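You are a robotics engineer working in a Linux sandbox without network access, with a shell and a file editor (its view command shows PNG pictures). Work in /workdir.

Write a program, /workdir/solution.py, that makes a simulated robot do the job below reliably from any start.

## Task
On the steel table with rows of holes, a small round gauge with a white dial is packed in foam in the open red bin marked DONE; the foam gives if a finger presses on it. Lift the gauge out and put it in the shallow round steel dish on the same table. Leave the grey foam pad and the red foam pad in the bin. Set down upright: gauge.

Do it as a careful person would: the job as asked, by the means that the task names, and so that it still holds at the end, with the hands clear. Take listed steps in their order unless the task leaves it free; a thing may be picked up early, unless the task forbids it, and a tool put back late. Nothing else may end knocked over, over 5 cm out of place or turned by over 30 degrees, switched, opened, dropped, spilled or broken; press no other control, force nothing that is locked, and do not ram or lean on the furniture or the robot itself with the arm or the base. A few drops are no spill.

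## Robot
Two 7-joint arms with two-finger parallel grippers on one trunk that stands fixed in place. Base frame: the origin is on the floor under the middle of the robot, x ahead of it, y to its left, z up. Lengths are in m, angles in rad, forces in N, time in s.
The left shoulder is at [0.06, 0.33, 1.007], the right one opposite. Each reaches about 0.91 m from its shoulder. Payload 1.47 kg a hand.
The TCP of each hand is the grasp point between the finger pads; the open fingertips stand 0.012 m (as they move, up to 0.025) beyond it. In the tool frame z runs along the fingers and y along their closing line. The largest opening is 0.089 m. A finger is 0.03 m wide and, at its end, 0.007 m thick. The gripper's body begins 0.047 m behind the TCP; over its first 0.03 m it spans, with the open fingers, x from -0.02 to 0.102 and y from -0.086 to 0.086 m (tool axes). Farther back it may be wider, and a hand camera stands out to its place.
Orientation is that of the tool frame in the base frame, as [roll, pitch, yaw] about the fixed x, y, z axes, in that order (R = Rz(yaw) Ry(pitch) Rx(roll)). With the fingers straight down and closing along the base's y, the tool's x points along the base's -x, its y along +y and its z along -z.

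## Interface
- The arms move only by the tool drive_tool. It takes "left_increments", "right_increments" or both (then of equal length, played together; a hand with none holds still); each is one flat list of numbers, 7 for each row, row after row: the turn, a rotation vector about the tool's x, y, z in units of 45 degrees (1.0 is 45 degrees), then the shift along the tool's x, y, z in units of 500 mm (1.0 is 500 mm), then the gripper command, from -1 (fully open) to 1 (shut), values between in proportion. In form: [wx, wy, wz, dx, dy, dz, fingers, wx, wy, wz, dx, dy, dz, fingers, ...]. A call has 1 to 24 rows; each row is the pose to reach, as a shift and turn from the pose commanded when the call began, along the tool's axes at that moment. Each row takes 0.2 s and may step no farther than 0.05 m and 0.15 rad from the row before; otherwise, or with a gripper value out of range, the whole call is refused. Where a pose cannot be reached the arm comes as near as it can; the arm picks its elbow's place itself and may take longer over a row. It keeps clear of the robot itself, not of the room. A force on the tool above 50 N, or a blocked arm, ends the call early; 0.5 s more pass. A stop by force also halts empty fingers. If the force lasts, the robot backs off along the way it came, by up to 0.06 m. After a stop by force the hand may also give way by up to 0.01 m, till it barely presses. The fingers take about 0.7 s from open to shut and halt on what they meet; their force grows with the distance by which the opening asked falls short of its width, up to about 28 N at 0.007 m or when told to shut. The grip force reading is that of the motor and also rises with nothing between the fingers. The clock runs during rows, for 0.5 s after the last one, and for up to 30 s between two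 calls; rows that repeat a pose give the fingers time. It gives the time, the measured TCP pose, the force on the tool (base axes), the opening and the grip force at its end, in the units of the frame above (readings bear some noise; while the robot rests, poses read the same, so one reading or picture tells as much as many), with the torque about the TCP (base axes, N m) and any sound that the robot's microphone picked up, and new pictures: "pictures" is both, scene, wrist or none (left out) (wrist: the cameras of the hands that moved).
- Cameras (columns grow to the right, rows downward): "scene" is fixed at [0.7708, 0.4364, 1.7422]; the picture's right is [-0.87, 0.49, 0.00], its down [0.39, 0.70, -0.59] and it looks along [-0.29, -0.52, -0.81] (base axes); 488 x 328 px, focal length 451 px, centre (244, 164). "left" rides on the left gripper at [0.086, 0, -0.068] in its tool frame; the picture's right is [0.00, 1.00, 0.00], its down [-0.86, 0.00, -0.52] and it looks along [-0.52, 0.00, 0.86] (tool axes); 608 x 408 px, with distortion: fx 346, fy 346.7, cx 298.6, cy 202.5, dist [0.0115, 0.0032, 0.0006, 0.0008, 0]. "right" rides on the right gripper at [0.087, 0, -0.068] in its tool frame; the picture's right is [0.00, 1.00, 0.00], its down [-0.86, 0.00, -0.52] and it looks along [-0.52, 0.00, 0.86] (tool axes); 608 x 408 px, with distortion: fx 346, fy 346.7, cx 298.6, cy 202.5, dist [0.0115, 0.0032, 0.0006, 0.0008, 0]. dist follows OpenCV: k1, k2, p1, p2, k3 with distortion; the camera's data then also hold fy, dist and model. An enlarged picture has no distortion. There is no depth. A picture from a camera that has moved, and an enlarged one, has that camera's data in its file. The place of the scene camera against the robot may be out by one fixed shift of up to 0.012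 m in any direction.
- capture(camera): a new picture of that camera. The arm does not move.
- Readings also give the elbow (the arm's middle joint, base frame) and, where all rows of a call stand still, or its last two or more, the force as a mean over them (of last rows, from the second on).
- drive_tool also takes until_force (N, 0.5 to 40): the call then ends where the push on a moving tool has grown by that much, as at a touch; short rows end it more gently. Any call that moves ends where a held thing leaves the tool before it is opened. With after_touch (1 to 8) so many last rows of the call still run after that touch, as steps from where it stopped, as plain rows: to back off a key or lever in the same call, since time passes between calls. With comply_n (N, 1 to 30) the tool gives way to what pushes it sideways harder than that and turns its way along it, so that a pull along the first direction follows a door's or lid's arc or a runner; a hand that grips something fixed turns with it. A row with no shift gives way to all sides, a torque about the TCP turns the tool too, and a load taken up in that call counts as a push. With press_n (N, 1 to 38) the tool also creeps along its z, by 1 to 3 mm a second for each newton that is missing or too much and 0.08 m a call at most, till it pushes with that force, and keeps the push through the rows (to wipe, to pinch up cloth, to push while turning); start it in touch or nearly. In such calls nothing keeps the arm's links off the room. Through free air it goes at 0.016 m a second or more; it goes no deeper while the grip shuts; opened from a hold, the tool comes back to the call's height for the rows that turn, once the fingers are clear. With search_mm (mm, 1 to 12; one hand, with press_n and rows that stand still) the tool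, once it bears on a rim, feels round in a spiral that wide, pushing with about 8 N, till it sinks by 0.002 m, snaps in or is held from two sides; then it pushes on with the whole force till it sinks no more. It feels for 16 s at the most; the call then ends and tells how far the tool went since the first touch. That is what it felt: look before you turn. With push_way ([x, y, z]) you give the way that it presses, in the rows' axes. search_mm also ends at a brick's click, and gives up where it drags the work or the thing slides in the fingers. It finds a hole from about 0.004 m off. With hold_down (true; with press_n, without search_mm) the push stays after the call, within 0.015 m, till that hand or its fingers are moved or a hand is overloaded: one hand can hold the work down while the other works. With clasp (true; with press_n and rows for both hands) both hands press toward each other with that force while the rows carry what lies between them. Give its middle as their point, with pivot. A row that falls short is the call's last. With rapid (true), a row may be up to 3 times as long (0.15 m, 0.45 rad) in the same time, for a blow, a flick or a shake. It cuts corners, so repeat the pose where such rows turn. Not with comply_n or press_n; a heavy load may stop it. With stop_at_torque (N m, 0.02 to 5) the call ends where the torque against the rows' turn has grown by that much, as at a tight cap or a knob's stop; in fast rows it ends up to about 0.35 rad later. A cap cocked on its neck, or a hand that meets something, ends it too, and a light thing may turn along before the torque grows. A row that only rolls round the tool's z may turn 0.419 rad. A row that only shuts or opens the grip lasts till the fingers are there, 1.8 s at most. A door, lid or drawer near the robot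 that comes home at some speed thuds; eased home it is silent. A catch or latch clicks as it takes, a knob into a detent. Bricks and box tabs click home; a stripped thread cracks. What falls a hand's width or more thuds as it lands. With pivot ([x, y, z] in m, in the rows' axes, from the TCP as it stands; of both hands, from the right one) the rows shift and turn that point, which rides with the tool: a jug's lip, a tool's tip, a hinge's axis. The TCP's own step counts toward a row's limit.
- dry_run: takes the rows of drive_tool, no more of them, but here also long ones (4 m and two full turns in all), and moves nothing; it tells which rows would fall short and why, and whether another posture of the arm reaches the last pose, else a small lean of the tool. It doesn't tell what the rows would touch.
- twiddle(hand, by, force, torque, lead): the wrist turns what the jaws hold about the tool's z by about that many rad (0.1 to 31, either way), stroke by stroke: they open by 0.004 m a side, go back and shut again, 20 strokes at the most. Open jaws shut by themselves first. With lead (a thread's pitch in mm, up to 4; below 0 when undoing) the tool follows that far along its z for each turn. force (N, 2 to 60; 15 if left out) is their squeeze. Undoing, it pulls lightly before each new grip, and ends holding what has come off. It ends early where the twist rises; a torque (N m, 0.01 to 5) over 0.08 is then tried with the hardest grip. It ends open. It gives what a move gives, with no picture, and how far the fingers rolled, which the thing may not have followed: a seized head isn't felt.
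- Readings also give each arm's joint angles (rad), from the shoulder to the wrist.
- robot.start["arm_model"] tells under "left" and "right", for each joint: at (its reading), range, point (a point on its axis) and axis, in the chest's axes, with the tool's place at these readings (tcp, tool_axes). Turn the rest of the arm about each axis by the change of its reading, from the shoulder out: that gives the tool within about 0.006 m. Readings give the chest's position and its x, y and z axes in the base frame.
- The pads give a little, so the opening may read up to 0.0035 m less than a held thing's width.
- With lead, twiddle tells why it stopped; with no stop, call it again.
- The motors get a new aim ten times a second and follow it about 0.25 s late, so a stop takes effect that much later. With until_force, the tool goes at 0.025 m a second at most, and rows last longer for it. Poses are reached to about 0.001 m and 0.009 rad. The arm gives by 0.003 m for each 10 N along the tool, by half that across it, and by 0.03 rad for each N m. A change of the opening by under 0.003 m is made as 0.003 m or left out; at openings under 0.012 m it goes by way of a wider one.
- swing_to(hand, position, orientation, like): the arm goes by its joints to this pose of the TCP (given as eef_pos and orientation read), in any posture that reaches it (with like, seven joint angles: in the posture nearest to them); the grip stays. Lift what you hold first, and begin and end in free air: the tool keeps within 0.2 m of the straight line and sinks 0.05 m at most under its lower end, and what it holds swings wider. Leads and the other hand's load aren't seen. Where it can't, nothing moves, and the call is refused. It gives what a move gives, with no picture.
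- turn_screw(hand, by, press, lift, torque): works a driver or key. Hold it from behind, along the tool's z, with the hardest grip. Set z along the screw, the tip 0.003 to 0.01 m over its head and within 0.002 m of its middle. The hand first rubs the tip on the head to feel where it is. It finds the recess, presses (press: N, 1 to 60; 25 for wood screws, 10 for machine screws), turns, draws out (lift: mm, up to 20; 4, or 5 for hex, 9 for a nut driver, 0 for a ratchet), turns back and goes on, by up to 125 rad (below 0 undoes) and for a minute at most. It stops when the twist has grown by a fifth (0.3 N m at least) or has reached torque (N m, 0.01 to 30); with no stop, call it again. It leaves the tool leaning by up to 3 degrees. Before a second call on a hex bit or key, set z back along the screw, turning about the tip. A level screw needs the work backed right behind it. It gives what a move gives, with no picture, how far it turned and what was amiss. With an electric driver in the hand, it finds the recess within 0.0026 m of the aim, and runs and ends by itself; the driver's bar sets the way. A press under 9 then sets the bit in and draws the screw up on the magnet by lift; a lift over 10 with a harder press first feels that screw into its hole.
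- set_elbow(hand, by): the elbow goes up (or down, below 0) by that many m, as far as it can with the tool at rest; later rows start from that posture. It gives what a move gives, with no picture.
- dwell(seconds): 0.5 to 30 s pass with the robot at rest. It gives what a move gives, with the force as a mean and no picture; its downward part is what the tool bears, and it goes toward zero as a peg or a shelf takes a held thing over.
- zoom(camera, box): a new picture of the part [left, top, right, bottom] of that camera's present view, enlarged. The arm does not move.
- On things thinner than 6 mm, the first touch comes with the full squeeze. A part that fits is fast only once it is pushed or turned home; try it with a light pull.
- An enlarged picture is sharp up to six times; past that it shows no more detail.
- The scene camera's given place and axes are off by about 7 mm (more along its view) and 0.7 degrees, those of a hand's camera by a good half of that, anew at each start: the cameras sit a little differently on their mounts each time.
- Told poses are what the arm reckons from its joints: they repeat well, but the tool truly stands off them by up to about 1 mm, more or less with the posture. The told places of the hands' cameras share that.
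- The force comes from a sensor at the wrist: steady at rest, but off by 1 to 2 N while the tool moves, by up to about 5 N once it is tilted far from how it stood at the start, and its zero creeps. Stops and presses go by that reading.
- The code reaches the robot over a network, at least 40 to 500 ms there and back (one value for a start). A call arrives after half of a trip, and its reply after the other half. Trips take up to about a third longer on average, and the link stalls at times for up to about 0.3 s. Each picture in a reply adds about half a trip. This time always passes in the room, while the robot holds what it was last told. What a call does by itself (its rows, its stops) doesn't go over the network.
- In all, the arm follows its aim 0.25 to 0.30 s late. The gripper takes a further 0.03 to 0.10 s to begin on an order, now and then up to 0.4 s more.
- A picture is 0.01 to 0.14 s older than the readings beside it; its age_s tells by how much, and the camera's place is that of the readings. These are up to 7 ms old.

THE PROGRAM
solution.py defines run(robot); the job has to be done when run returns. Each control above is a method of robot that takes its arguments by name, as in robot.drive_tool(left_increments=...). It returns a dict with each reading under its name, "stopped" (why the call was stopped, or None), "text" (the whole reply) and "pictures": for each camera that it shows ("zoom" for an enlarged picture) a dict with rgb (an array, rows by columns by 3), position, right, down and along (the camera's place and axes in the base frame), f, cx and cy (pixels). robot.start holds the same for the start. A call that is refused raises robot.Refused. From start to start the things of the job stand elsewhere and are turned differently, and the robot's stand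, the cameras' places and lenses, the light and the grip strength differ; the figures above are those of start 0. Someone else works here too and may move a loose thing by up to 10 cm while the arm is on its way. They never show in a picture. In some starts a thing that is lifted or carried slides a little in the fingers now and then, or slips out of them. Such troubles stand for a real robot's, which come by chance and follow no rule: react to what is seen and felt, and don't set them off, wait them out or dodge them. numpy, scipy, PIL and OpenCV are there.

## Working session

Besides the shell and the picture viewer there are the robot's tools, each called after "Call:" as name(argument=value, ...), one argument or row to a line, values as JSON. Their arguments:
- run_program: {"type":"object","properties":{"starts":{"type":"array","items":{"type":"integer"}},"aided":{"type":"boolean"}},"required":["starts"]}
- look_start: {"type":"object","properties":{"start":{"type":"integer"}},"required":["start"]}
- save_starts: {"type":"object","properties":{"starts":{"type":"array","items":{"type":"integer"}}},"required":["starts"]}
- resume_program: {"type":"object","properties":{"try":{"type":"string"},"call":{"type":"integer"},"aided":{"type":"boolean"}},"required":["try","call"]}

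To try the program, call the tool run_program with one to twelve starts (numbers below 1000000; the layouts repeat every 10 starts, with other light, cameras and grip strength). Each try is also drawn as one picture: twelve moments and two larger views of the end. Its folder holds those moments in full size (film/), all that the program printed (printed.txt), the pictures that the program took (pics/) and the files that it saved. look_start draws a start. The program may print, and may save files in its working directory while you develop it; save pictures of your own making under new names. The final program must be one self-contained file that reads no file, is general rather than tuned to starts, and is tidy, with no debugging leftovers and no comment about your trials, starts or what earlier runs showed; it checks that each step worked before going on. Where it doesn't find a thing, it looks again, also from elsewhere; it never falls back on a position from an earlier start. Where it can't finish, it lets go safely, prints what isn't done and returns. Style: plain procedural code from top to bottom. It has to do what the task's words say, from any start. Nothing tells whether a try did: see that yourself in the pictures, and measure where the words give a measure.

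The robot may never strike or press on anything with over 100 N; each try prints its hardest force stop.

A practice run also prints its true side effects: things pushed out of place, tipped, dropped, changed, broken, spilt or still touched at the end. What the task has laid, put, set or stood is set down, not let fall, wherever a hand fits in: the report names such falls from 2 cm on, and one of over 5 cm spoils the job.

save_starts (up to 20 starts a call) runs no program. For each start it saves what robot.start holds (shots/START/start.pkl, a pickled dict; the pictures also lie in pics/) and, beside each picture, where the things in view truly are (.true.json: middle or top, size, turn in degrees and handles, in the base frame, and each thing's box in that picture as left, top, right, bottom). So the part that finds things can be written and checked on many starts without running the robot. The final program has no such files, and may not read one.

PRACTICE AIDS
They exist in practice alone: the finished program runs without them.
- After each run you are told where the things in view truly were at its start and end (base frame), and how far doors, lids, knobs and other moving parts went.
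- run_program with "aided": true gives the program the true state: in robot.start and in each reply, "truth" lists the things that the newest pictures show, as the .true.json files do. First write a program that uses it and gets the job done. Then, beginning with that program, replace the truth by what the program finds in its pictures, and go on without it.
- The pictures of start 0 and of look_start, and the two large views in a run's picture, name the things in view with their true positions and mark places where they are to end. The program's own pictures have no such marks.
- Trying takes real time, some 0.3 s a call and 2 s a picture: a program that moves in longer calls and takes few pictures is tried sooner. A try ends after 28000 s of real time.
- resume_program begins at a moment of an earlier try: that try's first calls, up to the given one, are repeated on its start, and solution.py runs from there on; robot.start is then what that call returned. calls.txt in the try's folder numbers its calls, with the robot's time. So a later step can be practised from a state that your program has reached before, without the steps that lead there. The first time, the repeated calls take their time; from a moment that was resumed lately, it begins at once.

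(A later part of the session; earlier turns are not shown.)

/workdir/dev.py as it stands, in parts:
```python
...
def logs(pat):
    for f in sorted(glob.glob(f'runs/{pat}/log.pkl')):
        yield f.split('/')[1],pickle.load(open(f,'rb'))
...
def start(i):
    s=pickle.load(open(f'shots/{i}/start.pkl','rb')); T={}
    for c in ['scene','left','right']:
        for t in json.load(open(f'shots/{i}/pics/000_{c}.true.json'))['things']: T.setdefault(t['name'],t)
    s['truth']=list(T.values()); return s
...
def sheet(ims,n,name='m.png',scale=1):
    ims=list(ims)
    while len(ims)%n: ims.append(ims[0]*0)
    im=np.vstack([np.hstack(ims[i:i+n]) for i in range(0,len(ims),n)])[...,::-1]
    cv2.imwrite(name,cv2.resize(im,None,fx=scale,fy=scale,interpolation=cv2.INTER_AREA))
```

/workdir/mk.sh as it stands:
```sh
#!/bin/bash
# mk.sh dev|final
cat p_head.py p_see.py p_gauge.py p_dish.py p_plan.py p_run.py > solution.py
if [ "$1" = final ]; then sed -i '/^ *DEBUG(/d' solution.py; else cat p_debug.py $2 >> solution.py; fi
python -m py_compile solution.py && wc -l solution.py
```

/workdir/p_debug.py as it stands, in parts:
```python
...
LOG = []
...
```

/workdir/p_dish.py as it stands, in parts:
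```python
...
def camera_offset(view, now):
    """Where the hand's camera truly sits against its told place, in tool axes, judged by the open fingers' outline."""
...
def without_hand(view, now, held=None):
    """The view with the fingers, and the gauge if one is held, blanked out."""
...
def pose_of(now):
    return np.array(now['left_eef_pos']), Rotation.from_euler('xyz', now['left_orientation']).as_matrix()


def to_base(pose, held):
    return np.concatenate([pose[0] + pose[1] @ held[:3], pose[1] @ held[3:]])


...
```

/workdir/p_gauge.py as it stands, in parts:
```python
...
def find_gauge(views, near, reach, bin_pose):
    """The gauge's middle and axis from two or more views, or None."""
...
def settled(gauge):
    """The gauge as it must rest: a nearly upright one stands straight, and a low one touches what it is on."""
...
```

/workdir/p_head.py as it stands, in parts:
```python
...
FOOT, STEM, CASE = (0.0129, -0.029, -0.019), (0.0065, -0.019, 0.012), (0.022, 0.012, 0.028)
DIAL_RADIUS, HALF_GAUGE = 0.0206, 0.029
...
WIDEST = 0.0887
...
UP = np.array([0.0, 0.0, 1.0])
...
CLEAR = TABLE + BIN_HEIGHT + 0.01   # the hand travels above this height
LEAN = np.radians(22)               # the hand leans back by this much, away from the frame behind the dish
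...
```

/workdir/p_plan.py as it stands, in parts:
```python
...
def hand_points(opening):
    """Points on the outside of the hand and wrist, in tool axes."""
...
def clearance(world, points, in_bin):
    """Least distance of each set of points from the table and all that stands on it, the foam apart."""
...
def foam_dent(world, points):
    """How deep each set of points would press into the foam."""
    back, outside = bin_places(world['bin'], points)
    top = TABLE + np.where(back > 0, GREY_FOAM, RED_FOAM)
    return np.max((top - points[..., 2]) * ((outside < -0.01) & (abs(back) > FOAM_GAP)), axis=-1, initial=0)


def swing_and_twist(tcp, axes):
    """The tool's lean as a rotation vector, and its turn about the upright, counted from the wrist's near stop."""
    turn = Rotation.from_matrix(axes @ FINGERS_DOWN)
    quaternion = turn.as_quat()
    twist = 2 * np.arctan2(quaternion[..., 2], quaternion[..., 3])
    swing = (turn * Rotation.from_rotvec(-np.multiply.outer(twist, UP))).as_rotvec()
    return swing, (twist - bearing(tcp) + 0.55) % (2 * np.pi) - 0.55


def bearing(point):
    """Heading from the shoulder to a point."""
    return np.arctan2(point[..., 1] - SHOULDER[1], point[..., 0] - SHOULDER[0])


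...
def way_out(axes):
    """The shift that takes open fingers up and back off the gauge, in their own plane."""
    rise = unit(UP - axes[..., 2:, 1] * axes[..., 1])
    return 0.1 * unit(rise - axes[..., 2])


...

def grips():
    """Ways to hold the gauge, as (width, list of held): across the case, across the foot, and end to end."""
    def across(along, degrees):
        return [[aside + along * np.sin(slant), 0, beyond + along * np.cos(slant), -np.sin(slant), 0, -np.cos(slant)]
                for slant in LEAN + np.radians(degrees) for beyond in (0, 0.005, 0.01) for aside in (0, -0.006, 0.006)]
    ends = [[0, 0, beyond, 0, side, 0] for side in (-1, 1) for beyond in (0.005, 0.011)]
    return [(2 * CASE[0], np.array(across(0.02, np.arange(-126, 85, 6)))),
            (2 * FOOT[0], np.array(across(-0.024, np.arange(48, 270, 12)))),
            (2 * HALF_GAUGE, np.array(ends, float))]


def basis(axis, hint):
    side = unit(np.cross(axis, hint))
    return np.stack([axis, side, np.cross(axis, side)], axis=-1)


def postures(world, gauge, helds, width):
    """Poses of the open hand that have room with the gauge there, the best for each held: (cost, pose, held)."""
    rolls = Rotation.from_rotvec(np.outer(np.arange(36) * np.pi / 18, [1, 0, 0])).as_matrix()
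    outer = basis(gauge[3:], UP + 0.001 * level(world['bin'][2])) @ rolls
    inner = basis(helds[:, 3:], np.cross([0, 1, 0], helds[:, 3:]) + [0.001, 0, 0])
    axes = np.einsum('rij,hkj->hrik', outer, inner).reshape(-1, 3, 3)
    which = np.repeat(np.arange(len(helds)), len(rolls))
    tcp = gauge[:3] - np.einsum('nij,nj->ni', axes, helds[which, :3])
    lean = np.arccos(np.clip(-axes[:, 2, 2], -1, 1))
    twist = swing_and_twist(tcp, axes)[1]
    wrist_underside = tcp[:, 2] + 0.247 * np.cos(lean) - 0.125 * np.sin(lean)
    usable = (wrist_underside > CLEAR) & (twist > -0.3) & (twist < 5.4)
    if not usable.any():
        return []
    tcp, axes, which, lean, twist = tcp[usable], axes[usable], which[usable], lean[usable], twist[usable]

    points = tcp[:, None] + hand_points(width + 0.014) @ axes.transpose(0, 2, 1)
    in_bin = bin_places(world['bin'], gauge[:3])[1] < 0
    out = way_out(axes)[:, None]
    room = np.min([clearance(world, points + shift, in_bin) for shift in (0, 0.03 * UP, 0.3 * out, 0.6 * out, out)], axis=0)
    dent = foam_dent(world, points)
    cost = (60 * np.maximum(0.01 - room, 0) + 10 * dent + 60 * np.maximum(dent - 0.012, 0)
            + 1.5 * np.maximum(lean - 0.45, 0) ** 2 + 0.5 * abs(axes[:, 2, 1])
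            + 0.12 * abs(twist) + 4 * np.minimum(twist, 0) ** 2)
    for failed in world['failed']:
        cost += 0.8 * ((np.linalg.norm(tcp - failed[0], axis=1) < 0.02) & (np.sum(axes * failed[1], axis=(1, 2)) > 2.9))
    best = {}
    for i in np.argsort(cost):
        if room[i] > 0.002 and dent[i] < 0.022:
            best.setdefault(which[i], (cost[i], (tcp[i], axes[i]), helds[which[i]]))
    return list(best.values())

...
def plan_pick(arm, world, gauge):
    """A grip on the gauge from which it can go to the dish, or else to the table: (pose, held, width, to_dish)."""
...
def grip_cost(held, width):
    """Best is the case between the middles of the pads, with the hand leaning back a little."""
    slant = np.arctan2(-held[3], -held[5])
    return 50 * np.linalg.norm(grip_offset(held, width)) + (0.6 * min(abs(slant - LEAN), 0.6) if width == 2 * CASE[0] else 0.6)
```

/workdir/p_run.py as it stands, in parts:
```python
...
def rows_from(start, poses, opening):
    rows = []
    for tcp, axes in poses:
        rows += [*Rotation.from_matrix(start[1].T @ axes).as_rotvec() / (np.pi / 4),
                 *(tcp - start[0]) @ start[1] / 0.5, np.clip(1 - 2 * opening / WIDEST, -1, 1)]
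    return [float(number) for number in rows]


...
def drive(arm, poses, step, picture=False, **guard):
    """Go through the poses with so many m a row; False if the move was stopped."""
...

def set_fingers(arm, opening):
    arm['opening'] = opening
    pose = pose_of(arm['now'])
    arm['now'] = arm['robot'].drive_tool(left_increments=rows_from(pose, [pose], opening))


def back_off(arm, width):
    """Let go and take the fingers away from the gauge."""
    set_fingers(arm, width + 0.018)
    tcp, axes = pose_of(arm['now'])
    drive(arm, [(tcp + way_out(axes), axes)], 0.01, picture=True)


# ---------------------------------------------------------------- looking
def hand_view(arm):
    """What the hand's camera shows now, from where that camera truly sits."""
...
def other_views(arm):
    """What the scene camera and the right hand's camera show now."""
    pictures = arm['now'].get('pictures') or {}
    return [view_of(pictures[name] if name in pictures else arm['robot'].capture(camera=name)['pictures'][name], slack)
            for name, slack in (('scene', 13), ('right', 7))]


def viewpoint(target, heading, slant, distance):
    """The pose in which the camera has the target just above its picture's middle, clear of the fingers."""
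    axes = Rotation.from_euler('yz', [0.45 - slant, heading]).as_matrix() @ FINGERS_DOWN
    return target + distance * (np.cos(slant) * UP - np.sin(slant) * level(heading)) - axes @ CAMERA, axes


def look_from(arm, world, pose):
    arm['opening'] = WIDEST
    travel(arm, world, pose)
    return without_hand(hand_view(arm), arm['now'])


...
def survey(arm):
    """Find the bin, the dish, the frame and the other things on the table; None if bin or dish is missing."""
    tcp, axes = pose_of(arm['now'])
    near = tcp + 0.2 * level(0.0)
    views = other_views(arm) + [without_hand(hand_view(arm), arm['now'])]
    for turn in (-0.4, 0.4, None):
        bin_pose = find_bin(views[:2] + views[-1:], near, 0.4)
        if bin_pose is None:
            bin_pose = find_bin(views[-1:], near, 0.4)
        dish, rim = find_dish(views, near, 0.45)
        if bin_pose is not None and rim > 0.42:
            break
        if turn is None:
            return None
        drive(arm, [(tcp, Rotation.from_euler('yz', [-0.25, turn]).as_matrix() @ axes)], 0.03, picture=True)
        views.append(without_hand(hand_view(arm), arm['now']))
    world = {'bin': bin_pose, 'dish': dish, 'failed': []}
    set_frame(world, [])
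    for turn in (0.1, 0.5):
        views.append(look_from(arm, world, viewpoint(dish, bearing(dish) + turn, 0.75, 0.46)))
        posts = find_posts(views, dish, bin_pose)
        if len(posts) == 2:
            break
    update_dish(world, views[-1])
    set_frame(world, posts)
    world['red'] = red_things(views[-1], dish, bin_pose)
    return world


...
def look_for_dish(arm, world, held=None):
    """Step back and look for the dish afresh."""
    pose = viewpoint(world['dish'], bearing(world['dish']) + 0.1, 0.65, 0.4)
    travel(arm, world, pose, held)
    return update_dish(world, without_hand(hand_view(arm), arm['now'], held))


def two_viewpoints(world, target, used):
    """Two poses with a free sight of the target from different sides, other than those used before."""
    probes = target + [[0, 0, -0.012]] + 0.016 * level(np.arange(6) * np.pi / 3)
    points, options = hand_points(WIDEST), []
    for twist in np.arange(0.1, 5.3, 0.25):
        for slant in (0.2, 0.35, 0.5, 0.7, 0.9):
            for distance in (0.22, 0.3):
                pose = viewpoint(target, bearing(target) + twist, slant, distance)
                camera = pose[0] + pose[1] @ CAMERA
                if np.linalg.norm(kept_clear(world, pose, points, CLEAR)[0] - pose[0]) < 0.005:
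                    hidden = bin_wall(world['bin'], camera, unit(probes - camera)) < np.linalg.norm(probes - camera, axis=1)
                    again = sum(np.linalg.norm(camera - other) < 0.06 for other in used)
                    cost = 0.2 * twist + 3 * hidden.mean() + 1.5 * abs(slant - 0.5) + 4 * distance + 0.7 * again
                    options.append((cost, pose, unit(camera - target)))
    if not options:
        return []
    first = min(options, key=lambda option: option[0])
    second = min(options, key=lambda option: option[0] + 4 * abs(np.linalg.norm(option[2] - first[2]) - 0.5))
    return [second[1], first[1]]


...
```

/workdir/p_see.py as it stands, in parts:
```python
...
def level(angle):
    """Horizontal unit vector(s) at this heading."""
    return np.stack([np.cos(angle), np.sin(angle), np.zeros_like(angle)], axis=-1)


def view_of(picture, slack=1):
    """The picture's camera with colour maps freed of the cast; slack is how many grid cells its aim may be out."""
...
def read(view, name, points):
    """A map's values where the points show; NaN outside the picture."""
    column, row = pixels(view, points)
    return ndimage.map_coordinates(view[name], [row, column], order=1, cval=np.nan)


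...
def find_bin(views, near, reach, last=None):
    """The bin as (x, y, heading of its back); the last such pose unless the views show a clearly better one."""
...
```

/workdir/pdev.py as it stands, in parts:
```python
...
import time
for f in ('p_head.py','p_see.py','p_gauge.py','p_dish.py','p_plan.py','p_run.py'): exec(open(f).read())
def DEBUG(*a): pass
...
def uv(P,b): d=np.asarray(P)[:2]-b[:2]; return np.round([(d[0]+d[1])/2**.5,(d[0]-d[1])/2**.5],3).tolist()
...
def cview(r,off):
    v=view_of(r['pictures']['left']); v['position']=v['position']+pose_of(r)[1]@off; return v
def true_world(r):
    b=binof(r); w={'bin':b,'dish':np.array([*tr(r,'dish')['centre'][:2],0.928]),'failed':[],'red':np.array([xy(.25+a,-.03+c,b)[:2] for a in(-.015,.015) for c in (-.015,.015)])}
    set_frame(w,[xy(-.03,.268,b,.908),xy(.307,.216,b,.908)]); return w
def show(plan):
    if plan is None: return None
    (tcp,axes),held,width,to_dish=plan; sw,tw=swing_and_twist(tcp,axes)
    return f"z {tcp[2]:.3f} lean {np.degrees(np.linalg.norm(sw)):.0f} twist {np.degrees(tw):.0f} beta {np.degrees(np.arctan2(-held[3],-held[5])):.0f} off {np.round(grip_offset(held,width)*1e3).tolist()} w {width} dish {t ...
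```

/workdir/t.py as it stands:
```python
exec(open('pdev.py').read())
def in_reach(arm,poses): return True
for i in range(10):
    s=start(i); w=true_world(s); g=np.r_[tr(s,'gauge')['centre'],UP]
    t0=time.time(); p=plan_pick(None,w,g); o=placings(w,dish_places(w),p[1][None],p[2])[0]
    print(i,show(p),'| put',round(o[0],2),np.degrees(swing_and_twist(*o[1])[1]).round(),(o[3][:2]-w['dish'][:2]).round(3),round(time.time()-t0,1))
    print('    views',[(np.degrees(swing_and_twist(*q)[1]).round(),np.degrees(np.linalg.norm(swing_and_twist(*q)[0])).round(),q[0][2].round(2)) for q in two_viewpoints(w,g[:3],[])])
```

```bash
cd /workdir && python - <<'EOF'
s=open('p_plan.py').read()
s=s.replace('''and its turn about the upright, counted from the wrist's near stop."""''','''and its turn about the upright: 0 to 2 pi between the wrist's stops."""''')
s=s.replace("(twist - bearing(tcp) + 0.55) % (2 * np.pi) - 0.55","(twist - bearing(tcp)) % (2 * np.pi)")
s=s.replace("(wrist_underside > CLEAR) & (twist > -0.3) & (twist < 5.4)","(wrist_underside > CLEAR) & (abs(twist - np.pi) < 3.0)")
s=s.replace("+ 0.12 * abs(twist) + 4 * np.minimum(twist, 0) ** 2)","+ 0.1 * abs(twist - 6.0) + 4 * np.maximum(abs(twist - np.pi) - 2.85, 0) ** 2)")
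s=s.replace("for aside in (0, -0.006, 0.006)]","for aside in (0, -0.006, 0.006, -0.011, 0.011)]")
open('p_plan.py','w').write(s)
s=open('p_run.py').read()
s=s.replace("""    for twist in np.arange(0.1, 5.3, 0.25):""","""    for twist in np.arange(0.3, 6.0, 0.25):""")
s=s.replace("pose = viewpoint(target, bearing(target) + twist, slant, distance)","pose = viewpoint(target, bearing(target) - twist, slant, distance)")
s=s.replace("bearing(world['dish']) + 0.1, 0.65, 0.4)","bearing(world['dish']) - 0.3, 0.65, 0.4)")
s=s.replace("""    for turn in (0.1, 0.5):
        views.append(look_from(arm, world, viewpoint(dish, bearing(dish) + turn, 0.75, 0.46)))""","""    for turn in (0.3, 0.7):
        views.append(look_from(arm, world, viewpoint(dish, bearing(dish) - turn, 0.75, 0.46)))""")
s=s.replace("""    tcp, axes = pose_of(arm['now'])
    near = tcp + 0.2 * level(0.0)
    views = other_views(arm) + [without_hand(hand_view(arm), arm['now'])]
    for turn in (-0.4, 0.4, None):""","""    views = other_views(arm) + [without_hand(hand_view(arm), arm['now'])]
    centre_wrist(arm)
    tcp = pose_of(arm['now'])[0]
    near = tcp + 0.2 * level(0.0)
    for turn in (-0.4, 0.4, None):""")
s=s.replace("""        drive(arm, [(tcp, Rotation.from_euler('yz', [-0.25, turn]).as_matrix() @ axes)], 0.03, picture=True)""","""        drive(arm, [(tcp, viewpoint(near, bearing(tcp) + turn, 0.7, 0.3)[1])], 0.03, picture=True)""")
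s=s.replace('''def set_fingers(arm, opening):''','''def centre_wrist(arm):
    """Roll the hand to the middle of its last joint's range, from where it is plain which way round it may turn."""
    tcp, axes = start = pose_of(arm['now'])
    rolls = Rotation.from_rotvec(np.outer(np.linspace(0, arm['now']['left_joint angles'][6], 13)[1:], UP)).as_matrix()
    arm['now'] = arm['robot'].drive_tool(left_increments=rows_from(start, [(tcp, axes @ roll) for roll in rolls], WIDEST))


def set_fingers(arm, opening):''')
open('p_run.py','w').write(s)
EOF
python t.py; ./mk.sh dev
cat > t4.py <<'EOF'
exec(open('pdev.py').read())
def in_reach(arm,poses): return True
def tg(T):
    return None
for p,g in (('013_*',None),('014_*',None)):
    n,L=next(logs(p)); s=start(int(n[-1])); w=true_world(s)
    off=camera_offset(view_of(L[-1]['pictures']['left']),L[-1])[0]
    V=[without_hand(cview(r,off),r) for r in L if 'left' in (r.get('pictures') or {})][-2:]
    w['bin']=find_bin(V,w['bin'],.15,w['bin'])
    g=settled(find_gauge(V,np.r_[w['bin'][:2],.93],.2,w['bin'])); print(n,g.round(3).tolist(),w['bin'].round(3).tolist(),uv(g[:3]+.02*g[3:],w['bin']))
    for width,helds in grips():
        o=sorted(postures(w,g,helds,width),key=lambda o:o[0]+grip_cost(o[2],width)); print(width,len(o),[(round(c,2),show((p,h,width,0))) for c,p,h in o[:2]])
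    t0=time.time(); print(show(plan_pick(None,w,g)),time.time()-t0)
EOF
python t4.py
```

```text
0 z 0.953 lean 28 twist 340 beta 28 off [0.0, 0.0, 0.0] w 0.044 dish True | put 0.01 338.0 [0. 0.] 3.1
    views [(np.float64(284.0), np.float64(3.0), np.float64(1.06)), (np.float64(342.0), np.float64(3.0), np.float64(1.06))]
1 z 0.953 lean 28 twist 342 beta 28 off [0.0, 0.0, 0.0] w 0.044 dish True | put 0.01 342.0 [0. 0.] 3.0
    views [(np.float64(283.0), np.float64(3.0), np.float64(1.06)), (np.float64(342.0), np.float64(3.0), np.float64(1.06))]
2 z 0.953 lean 28 twist 344 beta 28 off [0.0, 0.0, 0.0] w 0.044 dish True | put 0.0 344.0 [0. 0.] 2.8
    views [(np.float64(284.0), np.float64(3.0), np.float64(1.06)), (np.float64(342.0), np.float64(3.0), np.float64(1.06))]
3 z 0.953 lean 28 twist 346 beta 28 off [0.0, 0.0, 0.0] w 0.044 dish True | put 0.01 341.0 [0. 0.] 2.9
    views [(np.float64(284.0), np.float64(3.0), np.float64(1.06)), (np.float64(342.0), np.float64(3.0), np.float64(1.06))]
4 z 0.953 lean 22 twist 344 beta 22 off [0.0, 0.0, 0.0] w 0.044 dish True | put 0.05 349.0 [0. 0.] 2.9
    views [(np.float64(284.0), np.float64(3.0), np.float64(1.06)), (np.float64(342.0), np.float64(3.0), np.float64(1.06))]
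5 z 0.953 lean 22 twist 342 beta 22 off [0.0, 0.0, 0.0] w 0.044 dish True | put 0.01 339.0 [0. 0.] 3.0
    views [(np.float64(283.0), np.float64(3.0), np.float64(1.06)), (np.float64(342.0), np.float64(3.0), np.float64(1.06))]
6 z 0.953 lean 28 twist 346 beta 28 off [0.0, 0.0, 0.0] w 0.044 dish True | put 0.01 339.0 [0. 0.] 2.9
    views [(np.float64(284.0), np.float64(3.0), np.float64(1.06)), (np.float64(342.0), np.float64(3.0), np.float64(1.06))]
7 z 0.953 lean 28 twist 338 beta 28 off [0.0, 0.0, 0.0] w 0.044 dish True | put 0.03 348.0 [0. 0.] 2.9
    views [(np.float64(284.0), np.float64(3.0), np.float64(1.06)), (np.float64(342.0), np.float64(3.0), np.float64(1.06))]
8 z 0.953 lean 22 twist 346 beta 22 off [0.0, 0.0, 0.0] w 0.044 dish True | put 0.01 339.0 [0. 0.] 2.9
    views [(np.float64(283.0), np.float64(3.0), np.float64(1.06)), (np.float64(342.0), np.float64(3.0), np.float64(1.06))]
9 z 0.953 lean 22 twist 344 beta 22 off [0.0, 0.0, 0.0] w 0.044 dish True | put 0.01 337.0 [0. 0.] 2.9
    views [(np.float64(284.0), np.float64(3.0), np.float64(1.06)), (np.float64(342.0), np.float64(3.0), np.float64(1.06))]
1105 solution.py
013_start21 [0.419, 0.111, 0.93, -0.143, -0.775, 0.616] [0.424, 0.142, 0.785] [-0.039, 0.027]
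0.044 0 []
0.0258 0 []
0.058 0 []
None 0.8109123706817627
014_start28 [0.466, 0.155, 0.929, 0.478, -0.729, 0.49] [0.462, 0.173, 0.796] [-0.014, 0.033]
0.044 36 [(np.float64(0.41), 'z 0.943 lean 9 twist 332 beta 64 off [-11.0, 0.0, 5.0] w 0.044 dish 0'), (np.float64(0.44), 'z 0.944 lean 9 twist 332 beta 58 off [-11.0, 0.0, 5.0] w 0.044 dish 0')]
0.0258 0 []
0.058 0 []
z 0.945 lean 12 twist 333 beta 52 off [-11.0, 0.0, 5.0] w 0.044 dish True 0.7712242603302002
```

```bash
cd /workdir && cat > t4.py <<'EOF'
exec(open('pdev.py').read())
w=true_world(start(1)); w['bin']=np.array([0.424, 0.142, 0.785]); g=np.array([0.419, 0.112, 0.933, -0.143, -0.775, 0.616])
def explore(g,along,width,margin):
    helds=np.array([[a+along*np.sin(s),0,b+along*np.cos(s),-np.sin(s),0,-np.cos(s)] for s in np.radians(np.arange(-180,180,6)) for b in (0,.005,.01,.014) for a in (0,-.006,.006,-.011,.011)])
    rolls = Rotation.from_rotvec(np.outer(np.arange(36) * np.pi / 18, [1, 0, 0])).as_matrix()
    outer = basis(g[3:], UP + 0.001 * level(w['bin'][2])) @ rolls
    inner = basis(helds[:, 3:], np.cross([0, 1, 0], helds[:, 3:]) + [0.001, 0, 0])
    axes = np.einsum('rij,hkj->hrik', outer, inner).reshape(-1, 3, 3)
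    which = np.repeat(np.arange(len(helds)), len(rolls))
    tcp = g[:3] - np.einsum('nij,nj->ni', axes, helds[which, :3])
    ok=-axes[:,2,2]>0.5; axes,tcp,which=axes[ok],tcp[ok],which[ok]
    H=hand_points(width+margin); P=tcp[:,None]+H@axes.transpose(0,2,1)
    r0=clearance(w,P,True); out=way_out(axes)[:,None]
    r1=np.min([clearance(w,P+s,True) for s in (0,.03*UP,.3*out,.6*out)],axis=0)
    r2=np.min([clearance(w,P+s,True) for s in (0,-.02*axes[:,None,:,2],-.04*axes[:,None,:,2])],axis=0)
    d=foam_dent(w,P)
    for name,r in (('at',r0),('out',r1),('axial',r2)):
        i=np.argmax(r); h=helds[which[i]]
        print(' ',width,margin,name,r[i].round(4),'n>0',(r>0).sum(),'dent',d[i].round(3),show(((tcp[i],axes[i]),h,width,0)),'roll',np.degrees(np.arcsin(axes[i,2,1])).round())
explore(g,.02,.044,.014); explore(g,.02,.044,.009); explore(g,-.024,2*FOOT[0],.012); explore(g,-.004,.013,.016)
EOF
python t4.py
```

```text
  0.044 0.014 at 0.001 n>0 4 dent 0.013 z 0.953 lean 37 twist 133 beta -66 off [11.0, 0.0, 14.0] w 0.044 dish 0 roll -30.0
  0.044 0.014 out 0.0008 n>0 1 dent 0.015 z 0.952 lean 40 twist 311 beta 72 off [-11.0, 0.0, 14.0] w 0.044 dish 0 roll 30.0
  0.044 0.014 axial 0.001 n>0 4 dent 0.013 z 0.953 lean 37 twist 313 beta 66 off [-11.0, 0.0, 14.0] w 0.044 dish 0 roll 30.0
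  0.044 0.009 at 0.0016 n>0 4 dent 0.013 z 0.953 lean 37 twist 133 beta -66 off [11.0, 0.0, 14.0] w 0.044 dish 0 roll -30.0
  0.044 0.009 out 0.0012 n>0 1 dent 0.014 z 0.952 lean 40 twist 311 beta 72 off [-11.0, 0.0, 14.0] w 0.044 dish 0 roll 30.0
  0.044 0.009 axial 0.0016 n>0 4 dent 0.013 z 0.953 lean 37 twist 313 beta 66 off [-11.0, 0.0, 14.0] w 0.044 dish 0 roll 30.0
  0.0258 0.012 at 0.0027 n>0 33 dent 0.007 z 0.935 lean 20 twist 109 beta -72 off [-11.0, 0.0, 14.0] w 0.0258 dish 0 roll 0.0
  0.0258 0.012 out 0.0027 n>0 31 dent 0.007 z 0.935 lean 20 twist 109 beta -72 off [-11.0, 0.0, 14.0] w 0.0258 dish 0 roll 0.0
  0.0258 0.012 axial 0.0027 n>0 31 dent 0.007 z 0.935 lean 20 twist 109 beta -72 off [-11.0, 0.0, 14.0] w 0.0258 dish 0 roll 0.0
  0.013 0.016 at 0.0092 n>0 227 dent 0.012 z 0.944 lean 16 twist 123 beta -48 off [9.0, 0.0, 11.0] w 0.013 dish 0 roll -16.0
  0.013 0.016 out 0.0087 n>0 205 dent 0.011 z 0.944 lean 16 twist 302 beta 48 off [-14.0, 0.0, 11.0] w 0.013 dish 0 roll 16.0
  0.013 0.016 axial 0.0089 n>0 215 dent 0.012 z 0.944 lean 16 twist 303 beta 48 off [-9.0, 0.0, 11.0] w 0.013 dish 0 roll 16.0
```

Call:
run_program(
  starts=[20,8,5],
  aided=true,
)

```text
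start 20: the program ran to its end; ended at 57 s after 16 calls; force stops 0; side effects: none; picture: runs/017_start20/film.png
truly, at the start (base frame, m): screw-in compression gauge middle [0.53, 0.106, 0.933], turned -45.0 degrees; magnetic parts dish middle [0.744, 0.04, 0.914], turned -113.0 degrees; foam applicator middle [0.567, 0.143, 0.922]; scouring pad middle [0.494, 0.07, 0.915]; finished parts bin middle [0.53, 0.106, 0.937], turned -45.0 degrees; red valve spring retainer middle [0.686, 0.304, 0.955], slid to -0.0 (shut 0.0, open 0.016)
truly, at the end (base frame, m): screw-in compression gauge middle [0.745, 0.039, 0.957], turned -45.0 degrees; magnetic parts dish middle [0.744, 0.04, 0.914], turned -113.0 degrees; foam applicator middle [0.567, 0.142, 0.922]; scouring pad middle [0.494, 0.07, 0.915]; finished parts bin middle [0.53, 0.106, 0.937], turned -45.0 degrees; red valve spring retainer middle [0.686, 0.304, 0.955], slid to -0.0 (shut 0.0, open 0.016); valve spring middle [0.686, 0.304, 0.917], turned -45.0 degrees
truly, parts that move: red valve spring retainer slides from 0 (shut) to 16 (open) mm: -0 at the start, -0 to -0 on the way, -0 at the end
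The gauge stands upright in the dish.

start 8: the program ran to its end; ended at 56 s after 16 calls; force stops 0; side effects: none; picture: runs/017_start8/film.png
truly, at the start (base frame, m): screw-in compression gauge middle [0.46, 0.177, 0.933], turned -45.0 degrees; magnetic parts dish middle [0.679, 0.176, 0.914], turned -124.0 degrees; foam applicator middle [0.496, 0.214, 0.922]; scouring pad middle [0.423, 0.14, 0.915]; finished parts bin middle [0.46, 0.177, 0.937], turned -45.0 degrees
truly, at the end (base frame, m): screw-in compression gauge middle [0.679, 0.176, 0.957], turned -46.0 degrees; magnetic parts dish middle [0.679, 0.176, 0.914], turned -124.0 degrees; foam applicator middle [0.497, 0.214, 0.922]; scouring pad middle [0.424, 0.141, 0.915]; red valve spring retainer middle [0.615, 0.375, 0.955], slid to -0.0 (shut 0.0, open 0.016); finished parts bin middle [0.46, 0.177, 0.937], turned -45.0 degrees; valve spring middle [0.615, 0.375, 0.917], turned -45.0 degrees
truly, parts that move: red valve spring retainer slides from 0 (shut) to 16 (open) mm: -0 at the start, -0 to -0 on the way, -0 at the end
The gauge stands upright in the dish.

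start 5: the program ran to its end; ended at 57 s after 16 calls; force stops 0; side effects: none; picture: runs/017_start5/film.png
truly, at the start (base frame, m): screw-in compression gauge middle [0.424, 0.142, 0.933], turned -45.0 degrees; magnetic parts dish middle [0.52, 0.021, 0.914], turned 125.0 degrees; foam applicator middle [0.461, 0.178, 0.922]; scouring pad middle [0.387, 0.105, 0.915]; finished parts bin middle [0.424, 0.142, 0.937], turned -45.0 degrees; red valve spring retainer middle [0.58, 0.34, 0.955], slid to -0.0 (shut 0.0, open 0.016); valve spring middle [0.58, 0.34, 0.917], turned -45.0 degrees
truly, at the end (base frame, m): screw-in compression gauge middle [0.521, 0.02, 0.957], turned -60.0 degrees; magnetic parts dish middle [0.52, 0.021, 0.914], turned 125.0 degrees; foam applicator middle [0.461, 0.178, 0.922]; scouring pad middle [0.388, 0.105, 0.915]; finished parts bin middle [0.424, 0.142, 0.937], turned -45.0 degrees
truly, parts that move: red valve spring retainer slides from 0 (shut) to 16 (open) mm: -0 at the start, -0 to -0 on the way, -0 at the end
The gauge stands upright in the dish.
```

```bash
cd /workdir && cat > t3.py <<'EOF'
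exec(open('pdev.py').read())
for n,L in logs('017_*'):
    print(n)
    for r in L:
        if 'left_elbow' in r and (n[-2:]=='20' or r is L[-2]): print(r['clock'],r.get('left_joint angles'),np.round(r.get('left_elbow'),2))
EOF
python t3.py; grep -hE "dry|plan|seen|held|near" runs/017*/debug.txt
```

```text
017_start20
0.0 [1.23, -0.401, -0.485, 1.644, -0.19, 1.852, -2.416] [0.06 0.41 1.29]
3.3 [0.761, -0.34, -0.173, 1.646, -0.059, 1.833, -0.14] [0.03 0.37 1.3 ]
9.3 [0.442, -0.058, -0.133, 1.414, 0.07, 1.599, 1.695] [0.1  0.32 1.3 ]
12.4 [0.386, 0.145, -0.187, 1.206, 0.166, 1.529, 2.665] [0.15 0.3  1.29]
16.6 [0.442, 0.124, -0.065, 1.623, 0.058, 1.381, 1.768] [0.14 0.29 1.29]
20.2 [0.492, 0.059, -0.079, 1.707, 0.023, 1.333, 2.817] [0.12 0.3  1.3 ]
27.9 [0.574, -0.257, -0.188, 2.236, 0.195, 0.714, 2.628] [0.04 0.35 1.3 ]
33.0 [0.609, -0.066, -0.19, 2.328, 0.372, 0.443, 2.473] [0.09 0.32 1.3 ]
34.9 [0.609, -0.066, -0.19, 2.328, 0.374, 0.442, 2.471] [0.09 0.32 1.3 ]
37.8 [0.559, -0.182, -0.161, 2.155, 0.232, 0.721, 2.616] [0.06 0.34 1.3 ]
42.5 [0.532, 0.401, -0.229, 1.456, 0.38, 0.871, 2.525] [0.21 0.26 1.26]
48.5 [0.485, 0.66, -0.199, 1.215, 0.422, 0.86, 2.512] [0.26 0.24 1.21]
51.3 [0.487, 0.667, -0.195, 1.246, 0.431, 0.822, 2.499] [0.26 0.24 1.21]
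54.0 [0.487, 0.667, -0.195, 1.244, 0.431, 0.822, 2.499] [0.26 0.24 1.21]
56.8 [0.478, 0.557, -0.225, 1.15, 0.386, 1.026, 2.552] [0.24 0.25 1.23]
017_start5
53.9 [-0.136, 0.068, 0.698, 2.073, 0.164, 0.672, 2.623] [0.12 0.3  1.3 ]
017_start8
52.9 [-0.093, 0.34, 0.339, 1.721, 0.056, 0.745, 2.691] [0.21 0.33 1.27]
seen t20 [0.53, 0.105, 0.933] tilt 1 [5.287, 5.699] ([0.0, -1.0, 0.0], 0)
plan t20 [0.53, 0.106, 0.933] tilt 0 z 0.953 lean 28 twist 341 beta 28 off [0.0, 0.0, 0.0] w 0.044 dish True ([0.0, -0.0, 0.0], 0)
near t28 [0.536, 0.101, 0.929] tilt 10 [5.038, 0.0] ([6.0, -5.0, -4.0], 0)
held t38 [0.53, 0.107, 1.033] tilt 0 7.955 ([-0.0, 1.0, -0.0], 0)
held t42 [0.692, 0.061, 1.029] tilt 0 8.596 ([1.0, -0.0, -0.0], 0)
held t51 [0.745, 0.039, 0.957] tilt 0 8.968 ([-0.0, 0.0, 0.0], 0)
near t57 [0.746, 0.037, 0.954] tilt 0 [6.026, 0.0] ([1.0, -2.0, -3.0], 0)
seen t20 [0.424, 0.142, 0.931] tilt 1 [5.108, 5.784] ([-0.0, 0.0, -2.0], 0)
plan t20 [0.424, 0.143, 0.931] tilt 0 z 0.951 lean 22 twist 342 beta 22 off [0.0, 0.0, 0.0] w 0.044 dish True ([0.0, 1.0, -2.0], 0)
near t28 [0.43, 0.136, 0.928] tilt 13 [5.761, 0.001] ([6.0, -6.0, -5.0], 0)
held t38 [0.424, 0.144, 1.035] tilt 0 8.548 ([-0.0, 2.0, 1.0], 1)
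held t42 [0.469, 0.056, 1.029] tilt 0 8.451 ([-1.0, 1.0, 1.0], 1)
held t51 [0.52, 0.023, 0.958] tilt 0 7.542 ([-1.0, 3.0, 1.0], 0)
near t57 [0.521, 0.022, 0.955] tilt 1 [6.3, 0.001] ([-0.0, 2.0, -2.0], 0)
seen t20 [0.46, 0.176, 0.931] tilt 1 [5.195, 5.593] ([0.0, -1.0, -2.0], 0)
plan t20 [0.46, 0.177, 0.931] tilt 0 z 0.951 lean 22 twist 345 beta 22 off [0.0, 0.0, 0.0] w 0.044 dish True ([0.0, -0.0, -2.0], 0)
near t27 [0.463, 0.174, 0.93] tilt 8 [6.557, 0.001] ([3.0, -3.0, -3.0], 0)
held t37 [0.458, 0.179, 1.035] tilt 0 8.396 ([-1.0, 2.0, 1.0], 1)
held t42 [0.624, 0.191, 1.029] tilt 0 8.048 ([-0.0, 1.0, 1.0], 1)
held t50 [0.68, 0.177, 0.958] tilt 0 7.661 ([-0.0, 1.0, 1.0], 1)
near t56 [0.68, 0.175, 0.953] tilt 1 [5.631, 0.002] ([1.0, -1.0, -4.0], 0)
```

```bash
cd /workdir && python - <<'EOF'
s=open('p_plan.py').read()
old=s[s.index("def grips():"):s.index("def basis(")]
new='''def grips():
    """Ways to hold the gauge, as (width, list of held): across the case, across the foot, and end to end."""
    def across(along, degrees, depths):
        return np.array([[aside + along * np.sin(slant), 0, beyond + along * np.cos(slant), -np.sin(slant), 0, -np.cos(slant)]
                         for slant in LEAN + np.radians(degrees) for beyond in depths for aside in (0, -0.006, 0.006, -0.011, 0.011)])
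    slants = np.arange(36, 132, 12)
    return [(2 * CASE[0], across(0.02, np.arange(-126, 85, 6), (0, 0.005, 0.01))),
            (2 * FOOT[0], across(-0.024, np.concatenate([slants, 316 - slants]), (0, 0.006, 0.011, 0.015))),
            (2 * HALF_GAUGE, np.array([[0, 0, beyond, 0, side, 0] for side in (-1, 1) for beyond in (0.005, 0.011)]))]


'''
print(old)
s=s.replace(old,new)
s=s.replace("(2 * FOOT[0], across(-0.024, np.concatenate([slants, 316 - slants]), (0, 0.006, 0.011, 0.015))),","(2 * FOOT[0], across(-0.024, np.arange(48, 270, 12), (0, 0.006, 0.011, 0.015))),").replace("    slants = np.arange(36, 132, 12)\n","")
open('p_plan.py','w').write(s)
EOF
cat > x2.py <<'EOF'
_take=take
DROPS=[]
def take(arm, world, gauge, pose, held, width, recheck):
    held=_take(arm, world, gauge, pose, held, width, recheck)
    if held is None or DROPS: return held
    DROPS.append(1)
    rng=np.random.default_rng(int(LOG[0]['left_eef_pos'][2]*1e4+LOG[0]['left_eef_pos'][1]*1e6))
    tcp,axes=pose_of(arm['now']); share=rng.uniform(LOW,HIGH)
    goal=tcp+(world['dish']-tcp)*[1,1,0]*max(share,0)+UP*min(share,0)*0.1+np.r_[rng.normal(size=2)*0.003,0]
    drive(arm,[(goal,axes)],0.02)
    open('debug.txt','a').write(f'DROP share {share:.2f}\n')
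    arm['lost_at']=to_base(pose_of(arm['now']),held)[:3]
    set_fingers(arm,0.056); arm['robot'].dwell(seconds=0.5)
    return None
LOW,HIGH=-0.2,0.9
EOF
./mk.sh dev x2.py; cat > t4.py <<'EOF'
exec(open('pdev.py').read())
def in_reach(arm,poses): return True
w=true_world(start(1)); w['bin']=np.array([0.424, 0.142, 0.785]); g=np.array([0.419, 0.112, 0.931, -0.143, -0.775, 0.616])
t0=time.time(); print(show(plan_pick(None,w,g)),time.time()-t0)
EOF
python t4.py
```

```text
def grips():
    """Ways to hold the gauge, as (width, list of held): across the case, across the foot, and end to end."""
    def across(along, degrees):
        return [[aside + along * np.sin(slant), 0, beyond + along * np.cos(slant), -np.sin(slant), 0, -np.cos(slant)]
                for slant in LEAN + np.radians(degrees) for beyond in (0, 0.005, 0.01) for aside in (0, -0.006, 0.006, -0.011, 0.011)]
    ends = [[0, 0, beyond, 0, side, 0] for side in (-1, 1) for beyond in (0.005, 0.011)]
    return [(2 * CASE[0], np.array(across(0.02, np.arange(-126, 85, 6)))),
            (2 * FOOT[0], np.array(across(-0.024, np.arange(48, 270, 12)))),
            (2 * HALF_GAUGE, np.array(ends, float))]



1119 solution.py
None 1.0873453617095947
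```

Call:
run_program(
  starts=[10,11,12,13,14,15],
  aided=true,
)

```text
start 10: the program ran to its end; ended at 92 s after 27 calls; force stops 0; side effects: none; picture: runs/018_start10/film.png
truly, at the start (base frame, m): screw-in compression gauge middle [0.53, 0.106, 0.933], turned -45.0 degrees; magnetic parts dish middle [0.744, 0.04, 0.914], turned -113.0 degrees; foam applicator middle [0.567, 0.143, 0.922]; scouring pad middle [0.494, 0.07, 0.915]; finished parts bin middle [0.53, 0.106, 0.937], turned -45.0 degrees; plush toy middle [0.666, -0.296, 1.315], turned -20.0 degrees; red valve spring retainer middle [0.686, 0.304, 0.955], slid to -0.0 (shut 0.0, open 0.016)
truly, at the end (base frame, m): screw-in compression gauge middle [0.743, 0.039, 0.957], turned -3.0 degrees; magnetic parts dish middle [0.744, 0.04, 0.914], turned -113.0 degrees; foam applicator middle [0.568, 0.144, 0.922]; scouring pad middle [0.494, 0.07, 0.915]; finished parts bin middle [0.53, 0.106, 0.937], turned -45.0 degrees; red valve spring retainer middle [0.686, 0.304, 0.955], slid to -0.0 (shut 0.0, open 0.016); valve spring middle [0.686, 0.304, 0.917], turned -45.0 degrees; plush toy middle [0.666, -0.296, 1.315], turned -20.0 degrees
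truly, parts that move: red valve spring retainer slides from 0 (shut) to 16 (open) mm: -0 at the start, -0 to -0 on the way, -0 at the end
The gauge stands upright in the dish.

start 11: the program ran to its end; ended at 80 s after 27 calls; force stops 0; side effects: screw-in compression gauge was let fall 5 cm into its place; picture: runs/018_start11/film.png
truly, at the start (base frame, m): screw-in compression gauge middle [0.424, 0.142, 0.933], turned -45.0 degrees; magnetic parts dish middle [0.687, 0.143, 0.914], turned -131.0 degrees; foam applicator middle [0.461, 0.178, 0.922]; scouring pad middle [0.387, 0.105, 0.915]; finished parts bin middle [0.424, 0.142, 0.937], turned -45.0 degrees; red valve spring retainer middle [0.58, 0.34, 0.955], slid to -0.0 (shut 0.0, open 0.016); valve spring middle [0.58, 0.34, 0.917], turned -45.0 degrees
truly, at the end (base frame, m): screw-in compression gauge middle [0.687, 0.144, 0.957], turned -45.0 degrees; magnetic parts dish middle [0.687, 0.143, 0.914], turned -131.0 degrees; foam applicator middle [0.461, 0.179, 0.922]; scouring pad middle [0.388, 0.105, 0.915]; red valve spring retainer middle [0.58, 0.34, 0.955], slid to -0.0 (shut 0.0, open 0.016); finished parts bin middle [0.424, 0.142, 0.937], turned -45.0 degrees
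truly, parts that move: red valve spring retainer slides from 0 (shut) to 16 (open) mm: -0 at the start, -0 to -0 on the way, -0 at the end
The gauge stands upright in the dish.

start 12: the program ran to its end; ended at 83 s after 27 calls; force stops 0; side effects: none; picture: runs/018_start12/film.png
truly, at the start (base frame, m): screw-in compression gauge middle [0.46, 0.106, 0.933], turned -45.0 degrees; magnetic parts dish middle [0.725, 0.106, 0.914], turned -95.0 degrees; foam applicator middle [0.496, 0.143, 0.922]; scouring pad middle [0.423, 0.07, 0.915]; finished parts bin middle [0.46, 0.106, 0.937], turned -45.0 degrees; red valve spring retainer middle [0.615, 0.304, 0.955], slid to -0.0 (shut 0.0, open 0.016); valve spring middle [0.615, 0.304, 0.917], turned -45.0 degrees
truly, at the end (base frame, m): screw-in compression gauge middle [0.726, 0.107, 0.957], turned -34.0 degrees; magnetic parts dish middle [0.725, 0.106, 0.914], turned -95.0 degrees; foam applicator middle [0.496, 0.143, 0.922]; scouring pad middle [0.423, 0.07, 0.915]; red valve spring retainer middle [0.615, 0.304, 0.955], slid to -0.0 (shut 0.0, open 0.016); valve spring middle [0.615, 0.304, 0.917], turned -45.0 degrees; finished parts bin middle [0.46, 0.106, 0.937], turned -45.0 degrees
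truly, parts that move: red valve spring retainer slides from 0 (shut) to 16 (open) mm: -0 at the start, -0 to -0 on the way, -0 at the end
The gauge stands upright in the dish.

start 13: the program ran to its end; ended at 110 s after 37 calls; force stops 0; side effects: none; picture: runs/018_start13/film.png
truly, at the start (base frame, m): screw-in compression gauge middle [0.495, 0.071, 0.933], turned -45.0 degrees; magnetic parts dish middle [0.712, 0.005, 0.914], turned -88.0 degrees; foam applicator middle [0.532, 0.108, 0.922]; scouring pad middle [0.458, 0.034, 0.915]; finished parts bin middle [0.495, 0.071, 0.937], turned -45.0 degrees; red valve spring retainer middle [0.65, 0.269, 0.955], slid to -0.0 (shut 0.0, open 0.016); valve spring middle [0.65, 0.269, 0.917], turned -45.0 degrees
truly, at the end (base frame, m): screw-in compression gauge middle [0.711, 0.006, 0.957], turned 68.0 degrees; magnetic parts dish middle [0.712, 0.005, 0.914], turned -88.0 degrees; foam applicator middle [0.531, 0.107, 0.922]; scouring pad middle [0.456, 0.035, 0.915]; finished parts bin middle [0.494, 0.07, 0.937], turned -45.0 degrees; red valve spring retainer middle [0.65, 0.269, 0.955], slid to -0.0 (shut 0.0, open 0.016); valve spring middle [0.65, 0.269, 0.917], turned -45.0 degrees
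truly, parts that move: red valve spring retainer slides from 0 (shut) to 16 (open) mm: -0 at the start, -0 to -0 on the way, -0 at the end
The gauge slipped out of the fingers.
The gauge stands upright in the dish.

start 14: the program ran to its end; ended at 54 s after 16 calls; force stops 0; side effects: engine gauge tipped; engine gauge was dropped, not set down; screw-in compression gauge was let fall 10 cm into its place; picture: runs/018_start14/film.png
truly, at the start (base frame, m): screw-in compression gauge middle [0.46, 0.106, 0.933], turned -45.0 degrees; magnetic parts dish middle [0.681, 0.054, 0.914], turned -8.0 degrees; foam applicator middle [0.496, 0.143, 0.922]; scouring pad middle [0.423, 0.069, 0.915]; finished parts bin middle [0.46, 0.106, 0.937], turned -45.0 degrees; red valve spring retainer middle [0.615, 0.304, 0.955], slid to -0.0 (shut 0.0, open 0.016); valve spring middle [0.615, 0.304, 0.917], turned -45.0 degrees
truly, at the end (base frame, m): screw-in compression gauge middle [0.53, 0.112, 0.929], turned -127.0 degrees; magnetic parts dish middle [0.68, 0.055, 0.914], turned -8.0 degrees; foam applicator middle [0.477, 0.159, 0.922]; scouring pad middle [0.416, 0.074, 0.915]; red valve spring retainer middle [0.615, 0.304, 0.955], slid to -0.0 (shut 0.0, open 0.016); finished parts bin middle [0.442, 0.119, 0.937], turned -35.0 degrees; valve spring middle [0.615, 0.304, 0.917], turned -45.0 degrees
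truly, parts that move: red valve spring retainer slides from 0 (shut) to 16 (open) mm: -0 at the start, -0 to -0 on the way, -0 at the end
Not done: there is no room to grip the gauge and stand it in the dish.

start 15: the program ran to its end; ended at 58 s after 17 calls; force stops 0; side effects: engine gauge tipped; engine gauge was dropped, not set down; screw-in compression gauge was let fall 7 cm into its place; picture: runs/018_start15/film.png
truly, at the start (base frame, m): screw-in compression gauge middle [0.424, 0.142, 0.933], turned -45.0 degrees; magnetic parts dish middle [0.52, 0.021, 0.914], turned 125.0 degrees; foam applicator middle [0.461, 0.178, 0.922]; scouring pad middle [0.387, 0.105, 0.915]; finished parts bin middle [0.424, 0.142, 0.937], turned -45.0 degrees; red valve spring retainer middle [0.58, 0.34, 0.955], slid to -0.0 (shut 0.0, open 0.016); valve spring middle [0.58, 0.34, 0.917], turned -45.0 degrees
truly, at the end (base frame, m): screw-in compression gauge middle [0.515, 0.014, 0.957], turned 127.0 degrees; magnetic parts dish middle [0.52, 0.021, 0.914], turned 125.0 degrees; foam applicator middle [0.462, 0.179, 0.922]; scouring pad middle [0.391, 0.109, 0.915]; finished parts bin middle [0.424, 0.142, 0.937], turned -45.0 degrees
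truly, parts that move: red valve spring retainer slides from 0 (shut) to 16 (open) mm: -0 at the start, -0 to -0 on the way, -0 at the end
Not done: there is no room to grip the gauge and stand it in the dish.
```

```bash
cd /workdir && for d in runs/018_*; do echo $d; sed -n '/DROP/,$p' $d/debug.txt | grep -vE "^(near|stop.*force on the tool changed)" | cut -c1-150; done; cat > t3.py <<'EOF'
exec(open('pdev.py').read())
ims=[]
for p in ('018_start14','018_start15'):
    n,L=next(logs(p)); 
    V=[r['pictures']['left']['rgb'] for r in L if 'left' in (r.get('pictures') or {})]
    ims+=V[-3:-1]
sheet(ims,2,scale=0.8)
EOF
python t3.py
```

```text
runs/018_start10
DROP share 0.57
seen t52 [0.648, 0.074, 0.927] tilt 0 [5.443, 5.27] ([-1.0, 0.0, -2.0], 0)
plan t56 [0.649, 0.074, 0.929] tilt 0 z 0.949 lean 22 twist 308 beta 22 off [0.0, 0.0, 0.0] w 0.044 dish True ([-0.0, 0.0, 0.0], 0)
held t73 [0.648, 0.075, 1.035] tilt 0 8.326 ([-0.0, 1.0, 1.0], 0)
held t78 [0.687, 0.064, 1.028] tilt 0 8.564 ([-1.0, 1.0, 1.0], 0)
held t86 [0.743, 0.04, 0.958] tilt 0 8.35 ([-1.0, 1.0, 1.0], 0)
touch t86 [0.743, 0.04, 0.958] tilt 0 [1.0, 0.001] ([-1.0, 1.0, 1.0], 0)
runs/018_start11
DROP share 0.89
seen t46 [0.651, 0.139, 0.956] tilt 4 [5.37, 4.212] ([1.0, -0.0, -1.0], 0)
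plan t49 [0.65, 0.14, 0.956] tilt 0 z 0.976 lean 28 twist 343 beta 28 off [0.0, 0.0, 0.0] w 0.044 dish True ([0.0, 1.0, -1.0], 0)
held t64 [0.652, 0.14, 1.036] tilt 0 7.884 ([1.0, -0.0, 1.0], 0)
held t67 [0.626, 0.162, 1.029] tilt 0 8.379 ([-0.0, -0.0, 1.0], 1)
held t75 [0.686, 0.144, 0.958] tilt 0 8.934 ([-1.0, -0.0, 1.0], 0)
touch t75 [0.686, 0.144, 0.958] tilt 0 [1.0, 0.001] ([-1.0, -0.0, 1.0], 0)
runs/018_start12
DROP share -0.09
seen t46 [0.462, 0.105, 0.932] tilt 2 [4.977, 5.727] ([1.0, -1.0, -1.0], 0)
plan t50 [0.462, 0.106, 0.932] tilt 0 z 0.952 lean 28 twist 344 beta 28 off [0.0, 0.0, 0.0] w 0.044 dish True ([1.0, -0.0, -1.0], 0)
held t65 [0.462, 0.107, 1.034] tilt 0 8.699 ([-1.0, 1.0, 1.0], 1)
held t70 [0.67, 0.126, 1.031] tilt 1 9.043 ([-1.0, 0.0, 1.0], 0)
held t78 [0.725, 0.108, 0.958] tilt 0 9.1 ([-1.0, 0.0, 1.0], 1)
touch t78 [0.725, 0.108, 0.958] tilt 0 [1.0, 0.001] ([-1.0, 0.0, 1.0], 1)
runs/018_start13
DROP share -0.12
seen t72 [0.467, 0.049, 0.933] tilt 50 [7.64, 6.182] ([-2.0, 1.0, 0.0], 52)
plan t76 [0.467, 0.049, 0.933] tilt 50 z 0.956 lean 8 twist 245 beta 46 off [0.0, 0.0, 10.0] w 0.044 dish True ([-2.0, 1.0, 0.0], 52)
held t92 [0.469, 0.05, 1.032] tilt 50 8.348 ([-0.0, -0.0, -1.0], 52)
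held t97 [0.656, 0.032, 1.027] tilt 0 9.102 ([-1.0, 0.0, -1.0], 2)
held t105 [0.713, 0.002, 0.955] tilt 0 9.431 ([3.0, -5.0, -3.0], 4)
touch t105 [0.713, 0.002, 0.955] tilt 0 [1.0, -0.002] ([3.0, -5.0, -3.0], 4)
runs/018_start14
DROP share 0.76
seen t50 [0.531, 0.112, 0.928] tilt 175 [7.039, 3.111] ([1.0, -0.0, -1.0], 180)
runs/018_start15
DROP share 0.39
seen t53 [0.516, 0.012, 0.949] tilt 175 [9.154, 5.066] ([1.0, -2.0, -8.0], 180)
```

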